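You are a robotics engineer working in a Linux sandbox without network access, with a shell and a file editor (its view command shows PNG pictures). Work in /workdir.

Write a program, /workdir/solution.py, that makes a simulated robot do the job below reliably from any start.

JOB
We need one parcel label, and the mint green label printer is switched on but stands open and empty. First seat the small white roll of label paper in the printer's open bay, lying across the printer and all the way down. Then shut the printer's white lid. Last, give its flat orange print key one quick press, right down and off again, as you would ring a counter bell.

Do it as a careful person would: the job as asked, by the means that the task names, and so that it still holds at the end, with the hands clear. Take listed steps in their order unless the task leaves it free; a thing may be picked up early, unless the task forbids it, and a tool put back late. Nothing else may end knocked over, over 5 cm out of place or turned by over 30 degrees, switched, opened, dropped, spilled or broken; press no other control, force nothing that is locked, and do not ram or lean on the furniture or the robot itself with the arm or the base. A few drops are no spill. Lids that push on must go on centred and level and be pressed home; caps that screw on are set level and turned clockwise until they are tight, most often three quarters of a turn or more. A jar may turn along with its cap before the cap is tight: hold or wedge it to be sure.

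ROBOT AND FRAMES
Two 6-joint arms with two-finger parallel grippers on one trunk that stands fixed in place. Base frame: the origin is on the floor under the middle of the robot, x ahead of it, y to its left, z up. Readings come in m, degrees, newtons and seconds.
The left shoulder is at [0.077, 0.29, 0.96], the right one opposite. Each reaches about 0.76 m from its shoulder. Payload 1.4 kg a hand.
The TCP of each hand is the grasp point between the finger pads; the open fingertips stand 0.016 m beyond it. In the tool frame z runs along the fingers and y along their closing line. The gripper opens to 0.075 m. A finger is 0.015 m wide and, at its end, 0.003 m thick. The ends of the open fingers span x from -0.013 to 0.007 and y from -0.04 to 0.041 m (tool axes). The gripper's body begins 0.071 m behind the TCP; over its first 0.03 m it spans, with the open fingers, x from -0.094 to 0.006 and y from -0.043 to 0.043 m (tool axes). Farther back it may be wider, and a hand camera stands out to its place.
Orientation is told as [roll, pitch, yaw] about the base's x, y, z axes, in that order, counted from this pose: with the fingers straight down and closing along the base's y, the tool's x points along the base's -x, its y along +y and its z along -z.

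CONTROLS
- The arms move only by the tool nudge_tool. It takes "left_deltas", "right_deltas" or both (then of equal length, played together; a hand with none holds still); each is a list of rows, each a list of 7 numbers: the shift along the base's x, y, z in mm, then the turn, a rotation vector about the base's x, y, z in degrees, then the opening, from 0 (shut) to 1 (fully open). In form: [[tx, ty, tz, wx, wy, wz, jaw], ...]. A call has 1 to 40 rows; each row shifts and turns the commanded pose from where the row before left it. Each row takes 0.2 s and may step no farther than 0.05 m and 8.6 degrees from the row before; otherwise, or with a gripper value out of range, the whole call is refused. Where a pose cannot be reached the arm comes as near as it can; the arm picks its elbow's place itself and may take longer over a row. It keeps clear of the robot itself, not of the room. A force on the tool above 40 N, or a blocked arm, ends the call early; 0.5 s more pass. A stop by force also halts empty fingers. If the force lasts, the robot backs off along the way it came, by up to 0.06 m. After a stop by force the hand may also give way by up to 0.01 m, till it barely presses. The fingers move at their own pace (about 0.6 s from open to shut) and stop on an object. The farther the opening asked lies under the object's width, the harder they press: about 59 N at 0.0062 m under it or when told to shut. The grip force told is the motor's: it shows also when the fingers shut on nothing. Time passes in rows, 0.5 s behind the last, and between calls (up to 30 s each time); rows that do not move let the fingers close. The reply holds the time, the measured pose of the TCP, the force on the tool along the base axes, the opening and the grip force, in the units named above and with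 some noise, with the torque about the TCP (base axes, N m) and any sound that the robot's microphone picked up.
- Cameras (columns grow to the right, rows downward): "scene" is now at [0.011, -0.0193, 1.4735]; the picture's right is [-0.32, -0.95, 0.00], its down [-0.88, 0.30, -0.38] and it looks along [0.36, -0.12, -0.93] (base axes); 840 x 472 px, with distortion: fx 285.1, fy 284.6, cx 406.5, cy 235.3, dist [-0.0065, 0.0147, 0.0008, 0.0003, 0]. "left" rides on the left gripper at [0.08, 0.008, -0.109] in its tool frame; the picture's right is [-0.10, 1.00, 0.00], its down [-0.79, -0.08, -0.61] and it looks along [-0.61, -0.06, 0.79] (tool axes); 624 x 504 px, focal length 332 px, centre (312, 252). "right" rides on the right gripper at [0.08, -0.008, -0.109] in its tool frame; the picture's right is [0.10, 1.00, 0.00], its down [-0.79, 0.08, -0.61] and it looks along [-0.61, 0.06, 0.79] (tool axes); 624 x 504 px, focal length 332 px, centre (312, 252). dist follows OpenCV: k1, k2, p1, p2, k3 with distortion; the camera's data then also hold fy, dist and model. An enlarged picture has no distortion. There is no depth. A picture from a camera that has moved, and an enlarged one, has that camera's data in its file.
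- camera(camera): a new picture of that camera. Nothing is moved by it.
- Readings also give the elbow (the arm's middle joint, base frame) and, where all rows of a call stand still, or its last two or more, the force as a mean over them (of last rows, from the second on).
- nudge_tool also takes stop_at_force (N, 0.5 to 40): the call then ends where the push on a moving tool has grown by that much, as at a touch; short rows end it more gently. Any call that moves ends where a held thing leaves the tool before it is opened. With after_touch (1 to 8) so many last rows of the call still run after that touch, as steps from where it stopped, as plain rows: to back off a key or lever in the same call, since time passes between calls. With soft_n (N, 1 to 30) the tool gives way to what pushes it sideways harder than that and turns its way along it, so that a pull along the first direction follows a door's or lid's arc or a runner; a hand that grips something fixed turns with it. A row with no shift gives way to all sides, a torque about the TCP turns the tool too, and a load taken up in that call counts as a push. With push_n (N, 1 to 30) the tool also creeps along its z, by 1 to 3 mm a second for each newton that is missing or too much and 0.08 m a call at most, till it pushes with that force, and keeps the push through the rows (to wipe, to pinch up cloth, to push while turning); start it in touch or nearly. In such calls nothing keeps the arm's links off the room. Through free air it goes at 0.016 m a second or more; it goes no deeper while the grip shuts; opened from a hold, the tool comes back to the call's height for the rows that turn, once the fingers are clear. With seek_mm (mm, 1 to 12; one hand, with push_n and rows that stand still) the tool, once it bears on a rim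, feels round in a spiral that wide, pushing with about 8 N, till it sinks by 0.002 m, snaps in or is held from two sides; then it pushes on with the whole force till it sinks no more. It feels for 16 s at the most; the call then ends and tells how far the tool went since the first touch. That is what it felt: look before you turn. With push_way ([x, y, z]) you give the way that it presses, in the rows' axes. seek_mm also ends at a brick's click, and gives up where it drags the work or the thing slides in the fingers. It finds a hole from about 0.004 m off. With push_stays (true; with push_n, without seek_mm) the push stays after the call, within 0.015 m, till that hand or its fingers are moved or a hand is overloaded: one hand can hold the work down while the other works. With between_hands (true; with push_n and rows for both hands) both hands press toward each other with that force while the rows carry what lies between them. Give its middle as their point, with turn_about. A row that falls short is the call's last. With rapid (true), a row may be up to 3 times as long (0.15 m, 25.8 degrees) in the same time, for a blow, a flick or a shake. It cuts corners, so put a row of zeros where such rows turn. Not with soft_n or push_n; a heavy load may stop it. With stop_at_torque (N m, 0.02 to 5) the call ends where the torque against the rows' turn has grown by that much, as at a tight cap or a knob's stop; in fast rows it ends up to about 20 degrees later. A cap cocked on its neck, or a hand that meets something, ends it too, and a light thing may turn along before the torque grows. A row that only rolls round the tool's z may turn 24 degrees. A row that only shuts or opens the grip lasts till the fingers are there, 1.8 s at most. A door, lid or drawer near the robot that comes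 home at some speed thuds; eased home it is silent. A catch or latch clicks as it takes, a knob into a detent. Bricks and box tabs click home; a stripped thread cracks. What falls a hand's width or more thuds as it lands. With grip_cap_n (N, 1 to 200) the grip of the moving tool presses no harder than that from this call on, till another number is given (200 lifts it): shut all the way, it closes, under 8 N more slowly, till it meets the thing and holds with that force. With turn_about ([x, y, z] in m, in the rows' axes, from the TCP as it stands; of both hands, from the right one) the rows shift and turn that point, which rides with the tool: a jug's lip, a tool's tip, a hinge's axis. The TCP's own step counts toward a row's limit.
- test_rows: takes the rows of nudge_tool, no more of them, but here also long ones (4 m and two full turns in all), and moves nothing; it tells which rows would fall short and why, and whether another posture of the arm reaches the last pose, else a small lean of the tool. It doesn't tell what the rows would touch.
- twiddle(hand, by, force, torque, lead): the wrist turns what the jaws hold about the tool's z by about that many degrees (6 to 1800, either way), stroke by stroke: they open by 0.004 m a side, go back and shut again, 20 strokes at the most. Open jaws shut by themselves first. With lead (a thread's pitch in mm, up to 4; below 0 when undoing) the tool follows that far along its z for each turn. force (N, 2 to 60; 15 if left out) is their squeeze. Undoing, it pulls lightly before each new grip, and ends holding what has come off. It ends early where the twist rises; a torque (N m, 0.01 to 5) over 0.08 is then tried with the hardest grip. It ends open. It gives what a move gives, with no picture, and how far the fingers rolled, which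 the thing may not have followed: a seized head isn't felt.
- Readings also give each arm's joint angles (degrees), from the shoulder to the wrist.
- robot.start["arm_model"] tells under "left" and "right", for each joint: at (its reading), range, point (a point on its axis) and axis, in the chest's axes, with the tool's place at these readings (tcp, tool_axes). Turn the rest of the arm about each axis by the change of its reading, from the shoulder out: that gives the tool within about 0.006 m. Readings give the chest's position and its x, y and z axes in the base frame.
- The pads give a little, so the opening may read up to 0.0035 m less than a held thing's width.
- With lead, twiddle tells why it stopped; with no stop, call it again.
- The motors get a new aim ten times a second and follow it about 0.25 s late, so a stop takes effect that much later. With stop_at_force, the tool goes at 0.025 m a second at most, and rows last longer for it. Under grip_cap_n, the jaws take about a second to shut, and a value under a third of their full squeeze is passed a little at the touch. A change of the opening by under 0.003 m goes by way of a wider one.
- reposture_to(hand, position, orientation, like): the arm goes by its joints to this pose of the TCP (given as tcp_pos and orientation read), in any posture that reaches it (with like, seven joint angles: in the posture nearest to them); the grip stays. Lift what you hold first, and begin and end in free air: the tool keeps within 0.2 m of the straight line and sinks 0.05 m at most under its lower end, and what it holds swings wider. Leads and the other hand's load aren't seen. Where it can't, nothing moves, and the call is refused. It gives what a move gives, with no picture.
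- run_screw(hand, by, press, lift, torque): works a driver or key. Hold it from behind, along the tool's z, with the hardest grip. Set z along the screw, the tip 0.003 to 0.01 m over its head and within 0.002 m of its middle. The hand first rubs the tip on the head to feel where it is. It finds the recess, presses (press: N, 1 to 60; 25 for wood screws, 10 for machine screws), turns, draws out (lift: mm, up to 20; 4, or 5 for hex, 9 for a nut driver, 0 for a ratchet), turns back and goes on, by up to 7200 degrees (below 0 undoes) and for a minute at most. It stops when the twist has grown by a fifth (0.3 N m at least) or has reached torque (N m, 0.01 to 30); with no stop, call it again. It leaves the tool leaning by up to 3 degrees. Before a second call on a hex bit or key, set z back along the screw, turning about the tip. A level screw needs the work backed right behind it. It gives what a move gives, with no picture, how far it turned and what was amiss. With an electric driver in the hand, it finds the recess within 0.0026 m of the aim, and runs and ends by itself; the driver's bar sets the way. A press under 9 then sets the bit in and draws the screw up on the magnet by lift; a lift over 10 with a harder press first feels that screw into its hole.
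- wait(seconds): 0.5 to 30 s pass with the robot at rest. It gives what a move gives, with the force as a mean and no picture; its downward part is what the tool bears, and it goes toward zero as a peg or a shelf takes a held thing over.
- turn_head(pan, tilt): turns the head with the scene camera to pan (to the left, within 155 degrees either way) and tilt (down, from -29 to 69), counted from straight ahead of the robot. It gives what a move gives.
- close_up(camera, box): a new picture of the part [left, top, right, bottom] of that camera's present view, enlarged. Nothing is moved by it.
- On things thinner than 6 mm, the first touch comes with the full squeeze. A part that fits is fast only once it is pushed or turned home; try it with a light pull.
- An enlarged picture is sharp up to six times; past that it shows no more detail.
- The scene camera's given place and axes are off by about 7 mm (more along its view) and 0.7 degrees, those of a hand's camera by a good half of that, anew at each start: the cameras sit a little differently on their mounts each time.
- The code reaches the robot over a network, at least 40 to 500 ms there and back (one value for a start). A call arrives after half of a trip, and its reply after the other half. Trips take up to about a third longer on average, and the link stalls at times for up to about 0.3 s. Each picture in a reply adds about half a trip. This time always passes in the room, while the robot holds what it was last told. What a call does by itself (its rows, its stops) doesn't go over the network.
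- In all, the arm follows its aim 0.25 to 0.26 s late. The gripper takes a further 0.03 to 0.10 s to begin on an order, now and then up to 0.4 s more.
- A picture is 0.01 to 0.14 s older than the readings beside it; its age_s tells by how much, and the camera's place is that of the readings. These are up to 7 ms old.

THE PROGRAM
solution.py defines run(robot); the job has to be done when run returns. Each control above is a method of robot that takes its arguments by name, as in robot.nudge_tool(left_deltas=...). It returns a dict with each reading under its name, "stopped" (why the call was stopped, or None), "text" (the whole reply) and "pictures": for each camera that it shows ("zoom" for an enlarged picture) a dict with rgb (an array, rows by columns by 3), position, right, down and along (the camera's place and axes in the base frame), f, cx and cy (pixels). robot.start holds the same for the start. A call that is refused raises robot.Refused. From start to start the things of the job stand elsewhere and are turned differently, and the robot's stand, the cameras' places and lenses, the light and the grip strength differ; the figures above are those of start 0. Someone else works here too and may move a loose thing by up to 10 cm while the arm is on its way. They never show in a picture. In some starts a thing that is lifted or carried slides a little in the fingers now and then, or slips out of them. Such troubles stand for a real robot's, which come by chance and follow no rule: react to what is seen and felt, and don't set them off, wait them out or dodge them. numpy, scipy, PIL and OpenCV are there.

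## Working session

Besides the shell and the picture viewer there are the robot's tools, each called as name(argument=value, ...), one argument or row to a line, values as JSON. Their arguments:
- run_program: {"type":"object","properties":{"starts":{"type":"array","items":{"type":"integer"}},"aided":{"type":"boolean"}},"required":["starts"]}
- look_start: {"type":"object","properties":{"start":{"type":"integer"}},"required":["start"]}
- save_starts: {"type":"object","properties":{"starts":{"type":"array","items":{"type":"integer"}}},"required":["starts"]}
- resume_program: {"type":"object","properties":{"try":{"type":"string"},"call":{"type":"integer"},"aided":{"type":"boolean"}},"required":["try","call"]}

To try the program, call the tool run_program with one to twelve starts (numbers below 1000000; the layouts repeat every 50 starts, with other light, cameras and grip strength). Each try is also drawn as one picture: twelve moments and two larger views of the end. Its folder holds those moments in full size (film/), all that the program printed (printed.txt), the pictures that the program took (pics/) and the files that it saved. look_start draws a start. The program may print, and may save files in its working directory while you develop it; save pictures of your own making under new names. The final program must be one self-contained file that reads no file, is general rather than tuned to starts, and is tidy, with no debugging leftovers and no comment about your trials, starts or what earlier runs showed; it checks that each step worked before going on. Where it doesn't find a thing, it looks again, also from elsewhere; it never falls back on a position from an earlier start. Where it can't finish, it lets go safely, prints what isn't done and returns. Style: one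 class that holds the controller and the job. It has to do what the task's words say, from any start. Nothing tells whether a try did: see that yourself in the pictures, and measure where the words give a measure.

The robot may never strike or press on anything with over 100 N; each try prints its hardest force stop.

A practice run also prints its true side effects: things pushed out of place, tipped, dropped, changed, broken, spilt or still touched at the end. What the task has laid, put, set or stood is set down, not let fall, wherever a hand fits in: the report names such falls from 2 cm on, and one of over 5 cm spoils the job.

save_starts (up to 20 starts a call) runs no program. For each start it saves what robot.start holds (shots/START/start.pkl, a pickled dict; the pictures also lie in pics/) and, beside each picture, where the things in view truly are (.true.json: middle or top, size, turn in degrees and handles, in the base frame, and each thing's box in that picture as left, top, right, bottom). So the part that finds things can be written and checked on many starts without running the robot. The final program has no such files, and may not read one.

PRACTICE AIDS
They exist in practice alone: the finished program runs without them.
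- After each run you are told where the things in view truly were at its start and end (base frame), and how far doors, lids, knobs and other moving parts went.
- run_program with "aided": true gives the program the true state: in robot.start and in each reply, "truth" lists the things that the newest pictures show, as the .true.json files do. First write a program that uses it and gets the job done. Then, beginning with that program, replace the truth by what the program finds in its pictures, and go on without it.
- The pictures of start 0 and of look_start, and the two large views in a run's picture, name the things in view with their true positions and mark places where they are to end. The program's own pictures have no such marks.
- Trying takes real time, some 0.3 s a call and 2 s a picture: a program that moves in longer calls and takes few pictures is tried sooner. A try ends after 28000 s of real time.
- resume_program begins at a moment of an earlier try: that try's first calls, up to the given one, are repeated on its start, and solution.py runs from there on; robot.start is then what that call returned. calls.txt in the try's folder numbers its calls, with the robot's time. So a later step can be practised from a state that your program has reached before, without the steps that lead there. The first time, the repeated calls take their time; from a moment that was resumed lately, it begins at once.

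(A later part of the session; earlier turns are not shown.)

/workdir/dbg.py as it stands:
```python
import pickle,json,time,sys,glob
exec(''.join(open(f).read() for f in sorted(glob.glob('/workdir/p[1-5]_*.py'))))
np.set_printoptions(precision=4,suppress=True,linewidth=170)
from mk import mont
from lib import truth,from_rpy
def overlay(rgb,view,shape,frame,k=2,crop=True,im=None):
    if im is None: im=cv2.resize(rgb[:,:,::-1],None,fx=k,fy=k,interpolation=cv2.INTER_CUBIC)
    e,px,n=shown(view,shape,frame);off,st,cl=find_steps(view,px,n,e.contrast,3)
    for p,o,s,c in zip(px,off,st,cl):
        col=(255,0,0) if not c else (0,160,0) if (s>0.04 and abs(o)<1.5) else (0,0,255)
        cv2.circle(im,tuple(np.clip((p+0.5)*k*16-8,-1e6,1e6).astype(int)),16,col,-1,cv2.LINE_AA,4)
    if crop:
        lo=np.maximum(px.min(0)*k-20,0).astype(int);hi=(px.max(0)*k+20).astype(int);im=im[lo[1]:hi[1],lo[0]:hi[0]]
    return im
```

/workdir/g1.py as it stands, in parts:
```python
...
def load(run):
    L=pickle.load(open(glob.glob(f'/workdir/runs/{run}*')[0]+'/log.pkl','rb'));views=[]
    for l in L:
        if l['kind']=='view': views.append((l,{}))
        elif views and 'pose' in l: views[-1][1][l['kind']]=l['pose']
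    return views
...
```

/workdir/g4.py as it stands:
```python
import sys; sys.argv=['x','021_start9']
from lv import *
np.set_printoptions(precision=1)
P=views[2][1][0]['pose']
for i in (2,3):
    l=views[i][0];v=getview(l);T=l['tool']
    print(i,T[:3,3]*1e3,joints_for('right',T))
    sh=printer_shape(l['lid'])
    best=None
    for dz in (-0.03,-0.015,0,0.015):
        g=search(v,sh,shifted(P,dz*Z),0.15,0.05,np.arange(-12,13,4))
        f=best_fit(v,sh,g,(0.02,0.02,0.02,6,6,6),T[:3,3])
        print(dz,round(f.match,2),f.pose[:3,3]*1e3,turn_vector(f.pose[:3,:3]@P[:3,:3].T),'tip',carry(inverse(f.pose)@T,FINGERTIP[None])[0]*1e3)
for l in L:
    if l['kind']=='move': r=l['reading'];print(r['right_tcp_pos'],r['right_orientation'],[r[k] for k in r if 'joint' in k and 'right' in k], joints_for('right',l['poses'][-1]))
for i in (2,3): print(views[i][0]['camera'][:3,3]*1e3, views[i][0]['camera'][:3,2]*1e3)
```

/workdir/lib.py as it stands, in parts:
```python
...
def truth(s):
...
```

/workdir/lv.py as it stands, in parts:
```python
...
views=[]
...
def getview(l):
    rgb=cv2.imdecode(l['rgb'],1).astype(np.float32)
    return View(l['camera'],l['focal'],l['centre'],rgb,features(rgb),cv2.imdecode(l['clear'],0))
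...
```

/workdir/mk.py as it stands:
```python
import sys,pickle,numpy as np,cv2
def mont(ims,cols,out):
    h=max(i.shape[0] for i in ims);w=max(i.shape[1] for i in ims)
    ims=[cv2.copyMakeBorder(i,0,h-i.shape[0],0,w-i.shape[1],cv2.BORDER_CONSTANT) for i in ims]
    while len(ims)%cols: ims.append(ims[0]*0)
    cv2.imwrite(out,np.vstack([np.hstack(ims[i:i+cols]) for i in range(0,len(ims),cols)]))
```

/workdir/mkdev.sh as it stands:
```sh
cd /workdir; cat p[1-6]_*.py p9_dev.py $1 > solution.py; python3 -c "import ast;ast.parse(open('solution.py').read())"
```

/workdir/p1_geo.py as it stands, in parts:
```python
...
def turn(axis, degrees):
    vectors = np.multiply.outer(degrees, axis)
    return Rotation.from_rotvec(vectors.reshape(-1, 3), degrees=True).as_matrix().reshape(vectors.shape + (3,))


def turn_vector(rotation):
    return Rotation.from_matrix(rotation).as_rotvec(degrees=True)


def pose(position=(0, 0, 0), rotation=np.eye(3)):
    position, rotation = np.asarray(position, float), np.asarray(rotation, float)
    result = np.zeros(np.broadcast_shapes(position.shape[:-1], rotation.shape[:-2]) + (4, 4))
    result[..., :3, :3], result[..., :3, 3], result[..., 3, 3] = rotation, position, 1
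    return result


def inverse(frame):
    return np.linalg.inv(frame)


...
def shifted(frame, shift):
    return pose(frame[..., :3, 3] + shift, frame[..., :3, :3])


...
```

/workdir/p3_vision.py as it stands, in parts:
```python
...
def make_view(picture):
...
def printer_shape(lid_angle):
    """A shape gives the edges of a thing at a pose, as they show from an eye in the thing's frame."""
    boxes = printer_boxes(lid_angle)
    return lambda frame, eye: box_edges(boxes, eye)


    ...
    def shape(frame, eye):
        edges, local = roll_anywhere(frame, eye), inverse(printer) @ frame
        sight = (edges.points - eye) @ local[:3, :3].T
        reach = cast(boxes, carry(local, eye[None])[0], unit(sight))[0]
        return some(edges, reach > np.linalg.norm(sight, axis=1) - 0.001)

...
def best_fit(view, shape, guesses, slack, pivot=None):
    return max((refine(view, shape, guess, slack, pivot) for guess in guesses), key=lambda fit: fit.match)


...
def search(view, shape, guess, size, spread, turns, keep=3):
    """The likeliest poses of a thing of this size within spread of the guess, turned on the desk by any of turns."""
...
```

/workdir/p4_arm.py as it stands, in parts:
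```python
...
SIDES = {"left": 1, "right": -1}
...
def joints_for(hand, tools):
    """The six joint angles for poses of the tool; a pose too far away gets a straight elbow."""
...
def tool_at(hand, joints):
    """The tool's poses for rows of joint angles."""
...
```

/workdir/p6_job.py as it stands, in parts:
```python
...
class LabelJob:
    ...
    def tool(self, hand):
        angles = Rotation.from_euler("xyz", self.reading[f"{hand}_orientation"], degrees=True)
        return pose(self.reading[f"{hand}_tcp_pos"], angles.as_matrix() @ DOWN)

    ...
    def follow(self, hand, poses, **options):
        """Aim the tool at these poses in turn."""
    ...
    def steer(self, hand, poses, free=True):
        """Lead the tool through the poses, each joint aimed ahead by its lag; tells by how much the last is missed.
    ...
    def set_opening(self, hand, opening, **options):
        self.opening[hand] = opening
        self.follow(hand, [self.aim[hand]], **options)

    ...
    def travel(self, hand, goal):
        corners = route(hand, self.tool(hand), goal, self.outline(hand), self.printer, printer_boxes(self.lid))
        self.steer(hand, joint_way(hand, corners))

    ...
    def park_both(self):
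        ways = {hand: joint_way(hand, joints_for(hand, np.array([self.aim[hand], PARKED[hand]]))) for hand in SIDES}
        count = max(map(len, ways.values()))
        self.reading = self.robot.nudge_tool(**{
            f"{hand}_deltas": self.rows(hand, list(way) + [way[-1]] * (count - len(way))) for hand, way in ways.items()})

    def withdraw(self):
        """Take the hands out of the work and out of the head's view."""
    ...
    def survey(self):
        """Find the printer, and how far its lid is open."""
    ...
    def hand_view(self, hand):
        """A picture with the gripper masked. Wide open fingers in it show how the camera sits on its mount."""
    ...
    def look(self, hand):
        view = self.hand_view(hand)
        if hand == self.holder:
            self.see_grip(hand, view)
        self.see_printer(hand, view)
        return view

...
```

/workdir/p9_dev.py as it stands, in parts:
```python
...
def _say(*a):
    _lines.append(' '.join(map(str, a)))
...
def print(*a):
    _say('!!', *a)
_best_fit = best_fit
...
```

```bash
cd /workdir; cat > g5.py <<'E'
from dbg import *
import re
np.set_printoptions(precision=1)
for run in sys.argv[1:]:
  for r in sorted(glob.glob(f'runs/{run}*')):
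    try: L=pickle.load(open(r+'/log.pkl','rb'))
    except Exception: continue
    s=int(re.search(r'start(\d+)',r).group(1));O,yaw,_,_=truth(s%50);P=pose(O,turn(Z,yaw));v=None;last=None
    print(r)
    for l in L:
        if l['kind']=='view':v=l
        if l['kind']=='printer' and v['hand'] in SIDES:
            T=v['tool'];h=v['hand'];q=joints_for(h,T)
            if last is not None and np.abs(q-last).max()<4: continue
            last=q
            E=P@inverse(l['pose']);Tt=E@T
            print('  ',h[0],q.round().astype(int),'dpos',(Tt[:3,3]-T[:3,3])*1e3,'drot',turn_vector(E[:3,:3]))
E
python3 g5.py 009 012 015 021 020_start9 018_start9 017_start9 | cut -c1-120
```

```text
runs/009_start14Traceback (most recent call last):
  File "/workdir/g5.py", line 11, in <module>
    if l['kind']=='view':v=l
       ~^^^^^^^^
KeyError: 'kind'
```

```bash
cd /workdir; python3 g5.py 012 015 021 020_start9 018_start9 017_start9 017_start5| cut -c1-120
```

```text
runs/012_start10
runs/012_start21
runs/012_start3
runs/015_start10
   r [ 40  42  70  59  83 -22] dpos [ 0.3 -1.  -0.2] drot [-1.3 -0.6  1.1]
   r [ 41  46  72  53  82 -22] dpos [ 1.  -1.9 -0.5] drot [-1.2 -0.5  1. ]
   r [ 40  46  77  47  82 -23] dpos [ 0.3 -1.4 -0.3] drot [-1.4 -0.6  1. ]
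   r [ 41  41  70  62  84 -23] dpos [ 0.  -0.1 -0.2] drot [-1.3 -0.6  1.1]
   r [ 42  55  55  69  88 -21] dpos [ 1.  -0.9  0.1] drot [-0.9 -0.5  1. ]
   r [ 43  55  59  65  89 -21] dpos [ 1.3 -2.   0.6] drot [-0.9 -0.2  0.8]
   r [ 43  57  62  60  89 -21] dpos [ 0.7 -1.1 -0. ] drot [-1.1 -0.4  1.1]
   r [ 43  55  58  67  89 -21] dpos [ 0.8 -0.8 -1. ] drot [-0.9 -0.6  1. ]
   l [ 48  52  47  81  90 -73] dpos [ 1.1 14.7 -3.2] drot [2.8 2.  4.1]
   r [ 29  54  50  76  90 100] dpos [ 0.1 -0.5 -0.8] drot [-0.7 -0.6  1.1]
   r [ 29  59  40  81  89 100] dpos [ 0.8 -0.8 -0.8] drot [-0.6 -0.6  0.9]
   r [ 29  59  48  73  89 100] dpos [ 0.  -0.2 -1.1] drot [-0.8 -0.4  0.9]
   r [ 29  59  41  80  89 100] dpos [ 0.7 -1.4 -1.1] drot [-0.6 -0.6  0.9]
   r [ 29  59  48  73  89 100] dpos [ 0.8 -0.8 -1. ] drot [-0.8 -0.4  0.9]
   r [  39   56   47   77   90 -100] dpos [-0.1  0.9  0.7] drot [-1.4 -1.2  1. ]
   r [  39   59   40   81   88 -101] dpos [-1.   2.   0.2] drot [-1.5 -1.   1.3]
   r [  39   59   48   73   88 -100] dpos [-0.   1.5  0.4] drot [-1.1 -0.7  1.1]
runs/021_start10
   r [23 32 88 38 71 94] dpos [-1.  -0.6 -0.8] drot [-1.2 -0.6  0.9]
   r [23 39 89 32 70 95] dpos [-1.4 -0.5 -0.3] drot [-1.3 -0.8  1. ]
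   r [23 40 91 27 69 95] dpos [-1.4  0.  -0.1] drot [-1.2 -0.9  1. ]
runs/021_start20
   r [36 45 76 38 71 95] dpos [ 0.1 -4.  -2.1] drot [-1.   0.  -1.3]
   r [35 47 78 34 69 93] dpos [-0.4 -3.5 -1.2] drot [-0.9  0.  -1.3]
runs/021_start27
   l [ 20   7 125  25  93 -97] dpos [-1.3  5.9 -8.5] drot [-2.   3.3  1.2]
   l [ 22   9 129  16  96 -98] dpos [-0.5  6.4 -9.2] drot [-2.   3.6  0.9]
   l [ 22  11 131  11  97 -98] dpos [-0.1  5.3 -8.7] drot [-2.   3.6  0.8]
runs/021_start9
   r [17 63 43 53 72 96] dpos [-4.9  2.   5.2] drot [ 0.5 -2.4 -2.7]
runs/020_start9
   r [  30   56   47   54   91 -101] dpos [-8.6  5.5  8.4] drot [ 0.9 -2.7 -2.9]
   r [  30   61   47   51   90 -104] dpos [-9.   5.4  8.4] drot [ 1.  -3.1 -3. ]
runs/018_start9
   r [  30   51   55   50   92 -100] dpos [-7.8  5.3  9.4] drot [ 0.9 -2.6 -2.8]
   r [  30   61   47   51   90 -104] dpos [-8.9  5.1  8.2] drot [ 0.8 -3.1 -3. ]
   r [  30   62   48   46   90 -104] dpos [-8.8  5.5  8.9] drot [ 0.8 -3.1 -2.8]
runs/017_start9
   r [  30   52   54   51   92 -101] dpos [-7.7  5.9  9.4] drot [ 0.7 -2.7 -2.7]
   r [  30   61   51   46   90 -104] dpos [-8.   5.5  8.7] drot [ 0.8 -3.  -2.8]
runs/017_start5
   r [  25   53   58   37   92 -101] dpos [-1.2 -5.9 -4.3] drot [ 0.4  1.6 -2.7]
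   r [  25   57   61   28   92 -104] dpos [-1.5 -4.  -4.3] drot [ 0.2  1.7 -2.4]
   r [  25   58   63   23   92 -104] dpos [-0.9 -3.9 -4.2] drot [-0.   1.6 -2.4]
```

```bash
cd /workdir; python3 - <<'E'
import cv2,numpy as np
a=cv2.imread('runs/021_start9/film.png');print(a.shape)
b=cv2.imread('runs/021_start9/pics/010_right.png')
c=a[600:,640:];c=cv2.resize(c,None,fx=504/c.shape[0],fy=504/c.shape[0])
cv2.imwrite('v/x.png',np.hstack([c,b]))
E
```

```text
(1000, 1280, 3)
```

View /workdir/v/x.png

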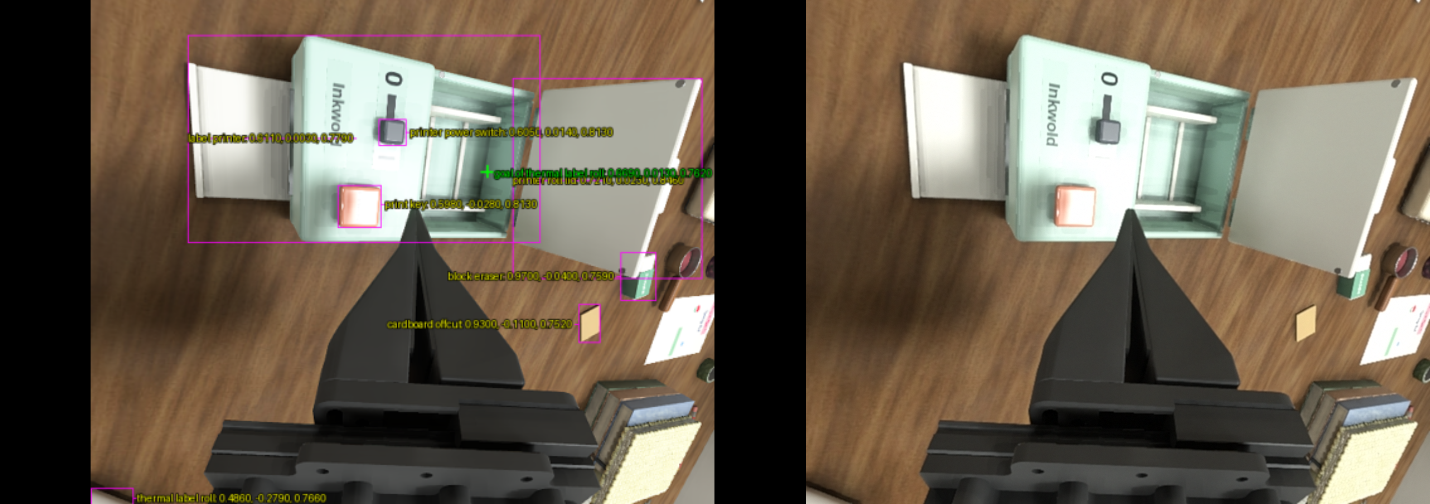

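```bash
cd /workdir; cat >> g4.py <<'E'
O,yaw,_,_=truth(9);Pt=pose(O,turn(Z,yaw))
l=views[3][0];v=getview(l);P3=best_fit(v,sh,search(v,sh,shifted(P,-0.02*Z),0.15,0.05,np.arange(-12,13,4)),(0.02,0.02,0.02,6,6,6),l['tool'][:3,3]).pose
for i,Pi in ((2,P),(3,P3)):
    T=views[i][0]['tool'];Tt=Pt@inverse(Pi)@T
    print('read',T[:3,3]*1e3,joints_for('right',T),'true',Tt[:3,3]*1e3,joints_for('right',Tt))
for l in L:
    if l['kind']=='move': print(l['reading']['text'])
E
python3 g4.py | tail -62 | grep -v "^left\|chest\|head"
```

```text
right_tcp_pos: [0.5992, -0.0418, 0.8712]
right_orientation: [20.4, 19.1, -72.7]
right_ft_force: [7.4, 1.8, 1.2]
right_torque: [-0.01, 0.07, 0.06]
right_opening: 0.0749
right_finger_force: 0.0
right_joint angles: [16.6, 62.6, 0.0, 43.1, 53.0, 71.9, 96.3]
right_elbow: [0.3029, -0.227, 1.0864]
right joints allow a turn about the tool's z of: [20.0, -20.0]
time_s: 16.6
right_tcp_pos: [0.5988, -0.0417, 0.8702]
right_orientation: [20.3, 19.3, -72.7]
right_ft_force: [-3.4, -0.7, -0.9]
right_mean force: [-2.25, -0.44, -0.36]
right_torque: [-0.05, -0.02, -0.03]
right_opening: 0.0001
right_finger_force: 37.6
right_joint angles: [16.6, 62.8, 0.0, 43.0, 53.0, 71.7, 96.2]
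right_elbow: [0.3029, -0.2259, 1.083]
right joints allow a turn about the tool's z of: [20.0, -20.0]
time_s: 17.6
right_tcp_pos: [0.5944, -0.0346, 0.8501]
right_orientation: [16.6, 20.1, -70.3]
right_ft_force: [6.8, 1.9, 1.0]
right_torque: [-0.06, 0.07, -0.07]
right_opening: 0.0001
right_finger_force: 37.4
right_joint angles: [16.9, 73.2, 0.0, 26.3, 63.8, 69.9, 93.2]
right_elbow: [0.3218, -0.221, 1.0348]
right joints allow a turn about the tool's z of: [20.0, 0.0]
```

```bash
cd /workdir; python3 g4.py | grep "^read"; python3 - <<'E'
import pickle
d=pickle.load(open('/workdir/shots/9/start.pkl','rb'))
for j in d['arm_model']['right']['joints'] if 'joints' in d['arm_model']['right'] else d['arm_model']['right']: print(j)
E
```

```text
read [599.2 -41.8 871.2] [16.6 62.7 42.8 53.2 71.9 96.2] true [594.3 -39.8 876.4] [17.4 55.9 55.5 43.9 73.5 99.4]
read [594.4 -34.6 850.1] [16.9 73.5 25.7 64.2 70.  93.2] true [602.2 -30.2 875. ] [17.5 62.6 43.1 50.7 71.6 96.5]
at
range
point
axis
slides
tcp
tool_axes
```

```bash
cd /workdir; cat > e11.py <<'E'

def _run(self):
    self.park_both(); self.survey(); hand = 'right'
    a, b = np.array([16.6, 60.7, 42.8, 53.2, 71.9, 96.2]), np.array([16.9, 71.5, 25.7, 64.2, 70, 93.2])
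    self.travel(hand, tool_at(hand, a)); self.look(hand); self.set_opening(hand, 0)
    for s in (0.25, 0.5, 0.75, 1, 1, 0.75, 0.5, 0, 1, 1, 0):
        self.steer(hand, tool_at(hand, np.array([joints_for(hand, self.tool(hand)), a + s * (b - a)]).mean(0)[None].repeat(2, 0) * np.array([[1], [0]]) + (a + s * (b - a)) * np.array([[0], [1]])))
        v = self.hand_view(hand); sh = printer_shape(self.lid)
        f = _best_fit(v, sh, [g for dz in (-0.02, 0, 0.02) for g in search(v, sh, shifted(self.printer, dz * Z), 0.15, 0.05, np.arange(-8, 9, 4), 2)], (0.02, 0.02, 0.02, 6, 6, 6), self.tool(hand)[:3, 3])
        _say('XX', s, np.delete(self.reading['right_joint angles'], 2), round(f.match, 2), f.pose[:3, 3] * 1e3, turn_vector(f.pose[:3, :3] @ self.printer[:3, :3].T), self.reading['right_ft_force'], self.reading['right_elbow'])
    self.withdraw()
LabelJob.run = _run
E
sh mkdev.sh e11.py
```

```text
(no output)
```

run_program(
  starts=[9],
  aided=true,
)

```text
start 9: the program ran to its end; ended at 51 s after 31 calls; force stops 0; side effects: none; picture: runs/022_start9/film.png
truly, at the start (base frame, m): thermal label roll middle [0.486, -0.279, 0.766], turned 141.0 degrees; printer roll lid middle [0.721, 0.023, 0.846], turned to 105.0 degrees (shut 0.0, open 105.0); print key middle [0.598, -0.028, 0.813], slid to -0.0 (shut 0.0, open 0.002); printer power switch middle [0.605, 0.014, 0.813], slid to 0.012 (shut 0.0, open 0.012); label printer middle [0.611, 0.003, 0.779], turned -80.0 degrees
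truly, at the end (base frame, m): thermal label roll middle [0.486, -0.279, 0.766], turned 141.0 degrees; printer roll bay top [0.669, 0.013, 0.762], turned -80.0 degrees; printer roll lid middle [0.721, 0.023, 0.846], turned to 105.0 degrees (shut 0.0, open 105.0); print key middle [0.598, -0.028, 0.813], slid to -0.0 (shut 0.0, open 0.002)
truly, parts that move: printer roll lid turns from 0 (shut) to 105 (open) degrees: 105 at the start, 105 to 105 on the way, 105 at the end; print key slides from 0 (shut) to 2 (open) mm: -0 at the start, -0 to -0 on the way, -0 at the end; printer power switch slides from 0 (shut) to 12 (open) mm: 12 at the start, 12 to 12 on the way, 12 at the end
```

```bash
cd /workdir; grep XX runs/022*/dev.txt
```

```text
XX 0.25 [16.8 63.  39.7 55.3 71.3 95.6] 0.83 [665.2  14.6 741.1] [ 0.  -0.   0.3] [-13.7, -3.7, -1.5] [0.3031, -0.2276, 1.0786]
XX 0.5 [16.8 65.8 34.8 58.3 71.1 94.9] 0.82 [666.4  15.  741.3] [0.1 0.  0.2] [-10.1, -3.4, -0.3] [0.3093, -0.2251, 1.0687]
XX 0.75 [16.8 71.3 27.  63.7 70.7 93.7] 0.81 [653.5  11.  724.2] [-0.6  2.5  0.3] [8.5, 2.3, 1.3] [0.3193, -0.2215, 1.0432]
XX 1 [16.9 71.1 27.7 62.7 70.  93.2] 0.83 [670.3  17.5 743.6] [ 0.3 -0.2  0.3] [7.1, 0.9, -1.7] [0.3176, -0.2204, 1.0468]
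XX 1 [16.8 70.9 28.4 62.2 70.  93.3] 0.84 [670.7  16.1 743. ] [ 0.2 -0.1  0.1] [-4.8, -2.1, -0.8] [0.3176, -0.2204, 1.0468]
XX 0.75 [16.9 69.  29.4 61.7 70.6 93.9] 0.83 [670.   16.8 742.9] [ 0.3 -0.1  0.3] [0.6, -0.1, -2.2] [0.3131, -0.2267, 1.0536]
XX 0.5 [16.7 64.  35.4 57.4 70.8 94.6] 0.83 [680.6  17.8 755.4] [ 0.7 -1.8 -0. ] [-13.2, -4.1, -2.0] [0.3056, -0.2251, 1.0755]
XX 0 [16.6 60.8 42.9 53.6 71.6 96.1] 0.84 [672.1  13.6 747.3] [ 0.3 -0.9 -0. ] [-1.8, -0.2, -2.1] [0.2997, -0.229, 1.0887]
XX 1 [16.9 73.7 22.2 66.8 69.9 93.3] 0.75 [643.8   8.3 718. ] [-0.8  3.   0.3] [7.8, 2.1, -2.5] [0.3221, -0.2187, 1.0314]
XX 1 [16.7 73.9 19.  67.7 70.  93.2] 0.81 [666.4  13.8 733.4] [-0.3  1.3  0. ] [2.4, 1.5, -1.9] [0.3218, -0.2192, 1.0333]
XX 0 [16.7 59.3 43.3 51.9 72.  96. ] 0.83 [711.6  29.7 782.8] [ 1.3 -4.3  0.1] [4.5, 1.0, 0.1] [0.297, -0.2293, 1.0922]
```

```bash
cd /workdir; cat > e11.py <<'E'

def _run(self):
    self.park_both(); self.survey(); hand = 'right'
    a, b = np.array([16.6, 60.7, 42.8, 53.2, 71.9, 96.2]), np.array([16.9, 71.5, 25.7, 64.2, 70, 93.2])
    self.travel(hand, tool_at(hand, a)); self.look(hand); self.set_opening(hand, 0)
    shots = []
    for s, n in ((1, 2), (0, 2), (1, 8), (0, 8)):
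        self.follow(hand, tool_at(hand, np.linspace(joints_for(hand, self.aim[hand]), a + s * (b - a), n + 1)[1:]))
        shots.append((s, n, self.reading, None))
        for k in range(7):
            r = self.robot.camera(camera=hand); shots.append((s, n, r, r['pictures'][hand]))
            if k > 3: self.robot.wait(seconds=0.5)
    for s, n, r, p in shots:
        if p is None: _say('XX move', s, n, r['time_s'], np.delete(r['right_joint angles'], 2)); continue
        v = make_view(p); sh = printer_shape(self.lid)
        f = _best_fit(v, sh, [g for dz in (-0.02, 0.02) for g in search(v, sh, shifted(self.printer, dz * Z), 0.15, 0.05, np.arange(-8, 9, 4), 2)], (0.02, 0.02, 0.02, 6, 6, 6), self.tool(hand)[:3, 3])
        _say('XX', r.get('time_s'), p.get('age_s'), r.get('right_joint angles'), np.array(p['position']) * 1e3, round(f.match, 2), f.pose[:3, 3] * 1e3, turn_vector(f.pose[:3, :3] @ self.printer[:3, :3].T))
    _say('XX', r['text'])
    self.withdraw()
LabelJob.run = _run
E
sh mkdev.sh e11.py
```

```text
(no output)
```

run_program(
  starts=[9],
  aided=true,
)

```text
start 9: the program ran to its end; ended at 73 s after 53 calls; force stops 0; side effects: none; picture: runs/023_start9/film.png
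truly, at the start (base frame, m): thermal label roll middle [0.486, -0.279, 0.766], turned 141.0 degrees; printer roll lid middle [0.721, 0.023, 0.846], turned to 105.0 degrees (shut 0.0, open 105.0); print key middle [0.598, -0.028, 0.813], slid to -0.0 (shut 0.0, open 0.002); printer power switch middle [0.605, 0.014, 0.813], slid to 0.012 (shut 0.0, open 0.012); label printer middle [0.611, 0.003, 0.779], turned -80.0 degrees
truly, at the end (base frame, m): thermal label roll middle [0.486, -0.279, 0.766], turned 141.0 degrees; printer roll lid middle [0.721, 0.023, 0.846], turned to 105.0 degrees (shut 0.0, open 105.0); print key middle [0.598, -0.028, 0.813], slid to -0.0 (shut 0.0, open 0.002)
truly, parts that move: printer roll lid turns from 0 (shut) to 105 (open) degrees: 105 at the start, 105 to 105 on the way, 105 at the end; print key slides from 0 (shut) to 2 (open) mm: -0 at the start, -0 to -0 on the way, -0 at the end; printer power switch slides from 0 (shut) to 12 (open) mm: 12 at the start, 12 to 12 on the way, 12 at the end
```

```bash
cd /workdir; grep -A2 XX runs/023*/dev.txt | cut -c1-200
```

```text
XX move 1 2 16.0 [16.8 71.6 27.6 63.6 70.3 93.8]
XX None 0.042 None [544.2 -10.7 981.2] 0.77 [643.1   9.7 718.7] [-1.1  4.   0. ]
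XX None 0.042 None [544.4 -10.6 981. ] 0.73 [642.7   9.6 718.4] [-1.2  4.1  0. ]
XX None 0.031 None [545.  -11.  984.3] 0.76 [645.    9.6 722.9] [-1.1  3.8  0. ]
XX None 0.041 None [544.9 -10.5 985.4] 0.78 [648.5  11.3 726.2] [-0.9  3.2  0. ]
XX None 0.031 None [545.  -10.4 986.3] 0.79 [651.7  12.5 730.2] [-0.7  2.7  0. ]
XX None 0.018 None [544.6 -10.5 984.5] 0.84 [671.6  19.7 752.7] [ 0.4 -0.4  0. ]
XX None 0.04 None [544.6 -10.5 984.5] 0.81 [671.6  19.7 752.8] [ 0.3 -0.4  0. ]
XX move 0 2 20.8 [16.7 60.4 43.9 51.8 71.4 96.1]
XX None 0.026 None [ 539.1  -14.  1012.9] 0.62 [693.5  25.  782. ] [ 1.6 -3.8 -0.1]
XX None 0.016 None [ 538.4  -13.7 1016.4] 0.39 [698.9  28.2 781.5] [ 1.  -1.4  0.8]
XX None 0.025 None [ 537.8  -13.5 1017.2] 0.41 [699.4  28.7 784.4] [ 1.2 -2.3  0.7]
XX None 0.025 None [ 537.7  -14.  1014.6] 0.43 [697.6  25.4 782. ] [ 1.  -2.9 -0.6]
XX None 0.024 None [ 537.1  -14.4 1013.1] 0.57 [693.1  25.4 780.4] [ 1.8 -3.3 -0.1]
XX None 0.046 None [ 538.1  -13.9 1012.7] 0.84 [666.1  15.5 749.5] [ 0.  -0.3 -0.1]
XX None 0.033 None [ 538.2  -13.9 1012.8] 0.82 [666.2  15.5 749.7] [-0.  -0.3 -0.2]
XX move 1 8 27.1 [16.8 72.  25.4 64.1 70.4 93.6]
XX None 0.023 None [545.8 -10.3 991.1] 0.81 [660.8  15.4 739.1] [-0.3  1.5  0. ]
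XX None 0.023 None [545.9 -10.  991.8] 0.83 [663.   16.4 741.7] [-0.1  1.1  0. ]
XX None 0.022 None [545.7 -10.3 990.6] 0.78 [666.7  17.5 745.8] [0.  0.5 0. ]
XX None 0.022 None [545.6 -10.3 990.2] 0.79 [670.5  18.9 750.3] [ 0.2 -0.1  0. ]
XX None 0.044 None [545.2 -10.5 988.5] 0.83 [672.7  19.7 752.5] [ 0.4 -0.3  0. ]
XX None 0.032 None [545.2 -10.5 988.4] 0.83 [672.8  19.8 752.5] [ 0.4 -0.3  0. ]
XX None 0.019 None [545.2 -10.5 988.4] 0.83 [672.8  19.8 752.5] [ 0.4 -0.3  0. ]
XX move 0 8 33.3 [16.6 61.7 43.7 53.1 71.6 96. ]
XX None 0.044 None [539.  -14.2 996.3] 0.83 [682.1  21.2 768.5] [ 1.  -2.6 -0.2]
XX None 0.02 None [538.4 -14.2 994.4] 0.8 [679.   20.3 764.4] [ 0.8 -2.  -0.2]
XX None 0.019 None [538.6 -13.7 995.5] 0.83 [675.6  19.7 760.2] [ 0.6 -1.6 -0.1]
XX None 0.019 None [539.8 -13.4 999.3] 0.81 [670.8  17.6 754.7] [ 0.4 -0.9 -0.1]
XX None 0.028 None [ 540.4  -13.6 1000.9] 0.83 [667.5  15.9 750.8] [ 0.2 -0.4 -0.2]
XX None 0.016 None [ 540.4  -13.7 1001.2] 0.82 [667.4  15.7 750.8] [ 0.2 -0.4 -0.2]
XX None 0.027 None [ 540.5  -13.7 1001.3] 0.82 [667.4  15.7 750.7] [ 0.2 -0.4 -0.2]
XX taken
  t71.4 r n18 d [-352 -399  108] Fz -1.0 op 0.0001   miss [ 0.1  0.1 -1.9]
  t72.5 r n1 d [0 0 0] Fz 0.8 op 0.0746  
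```

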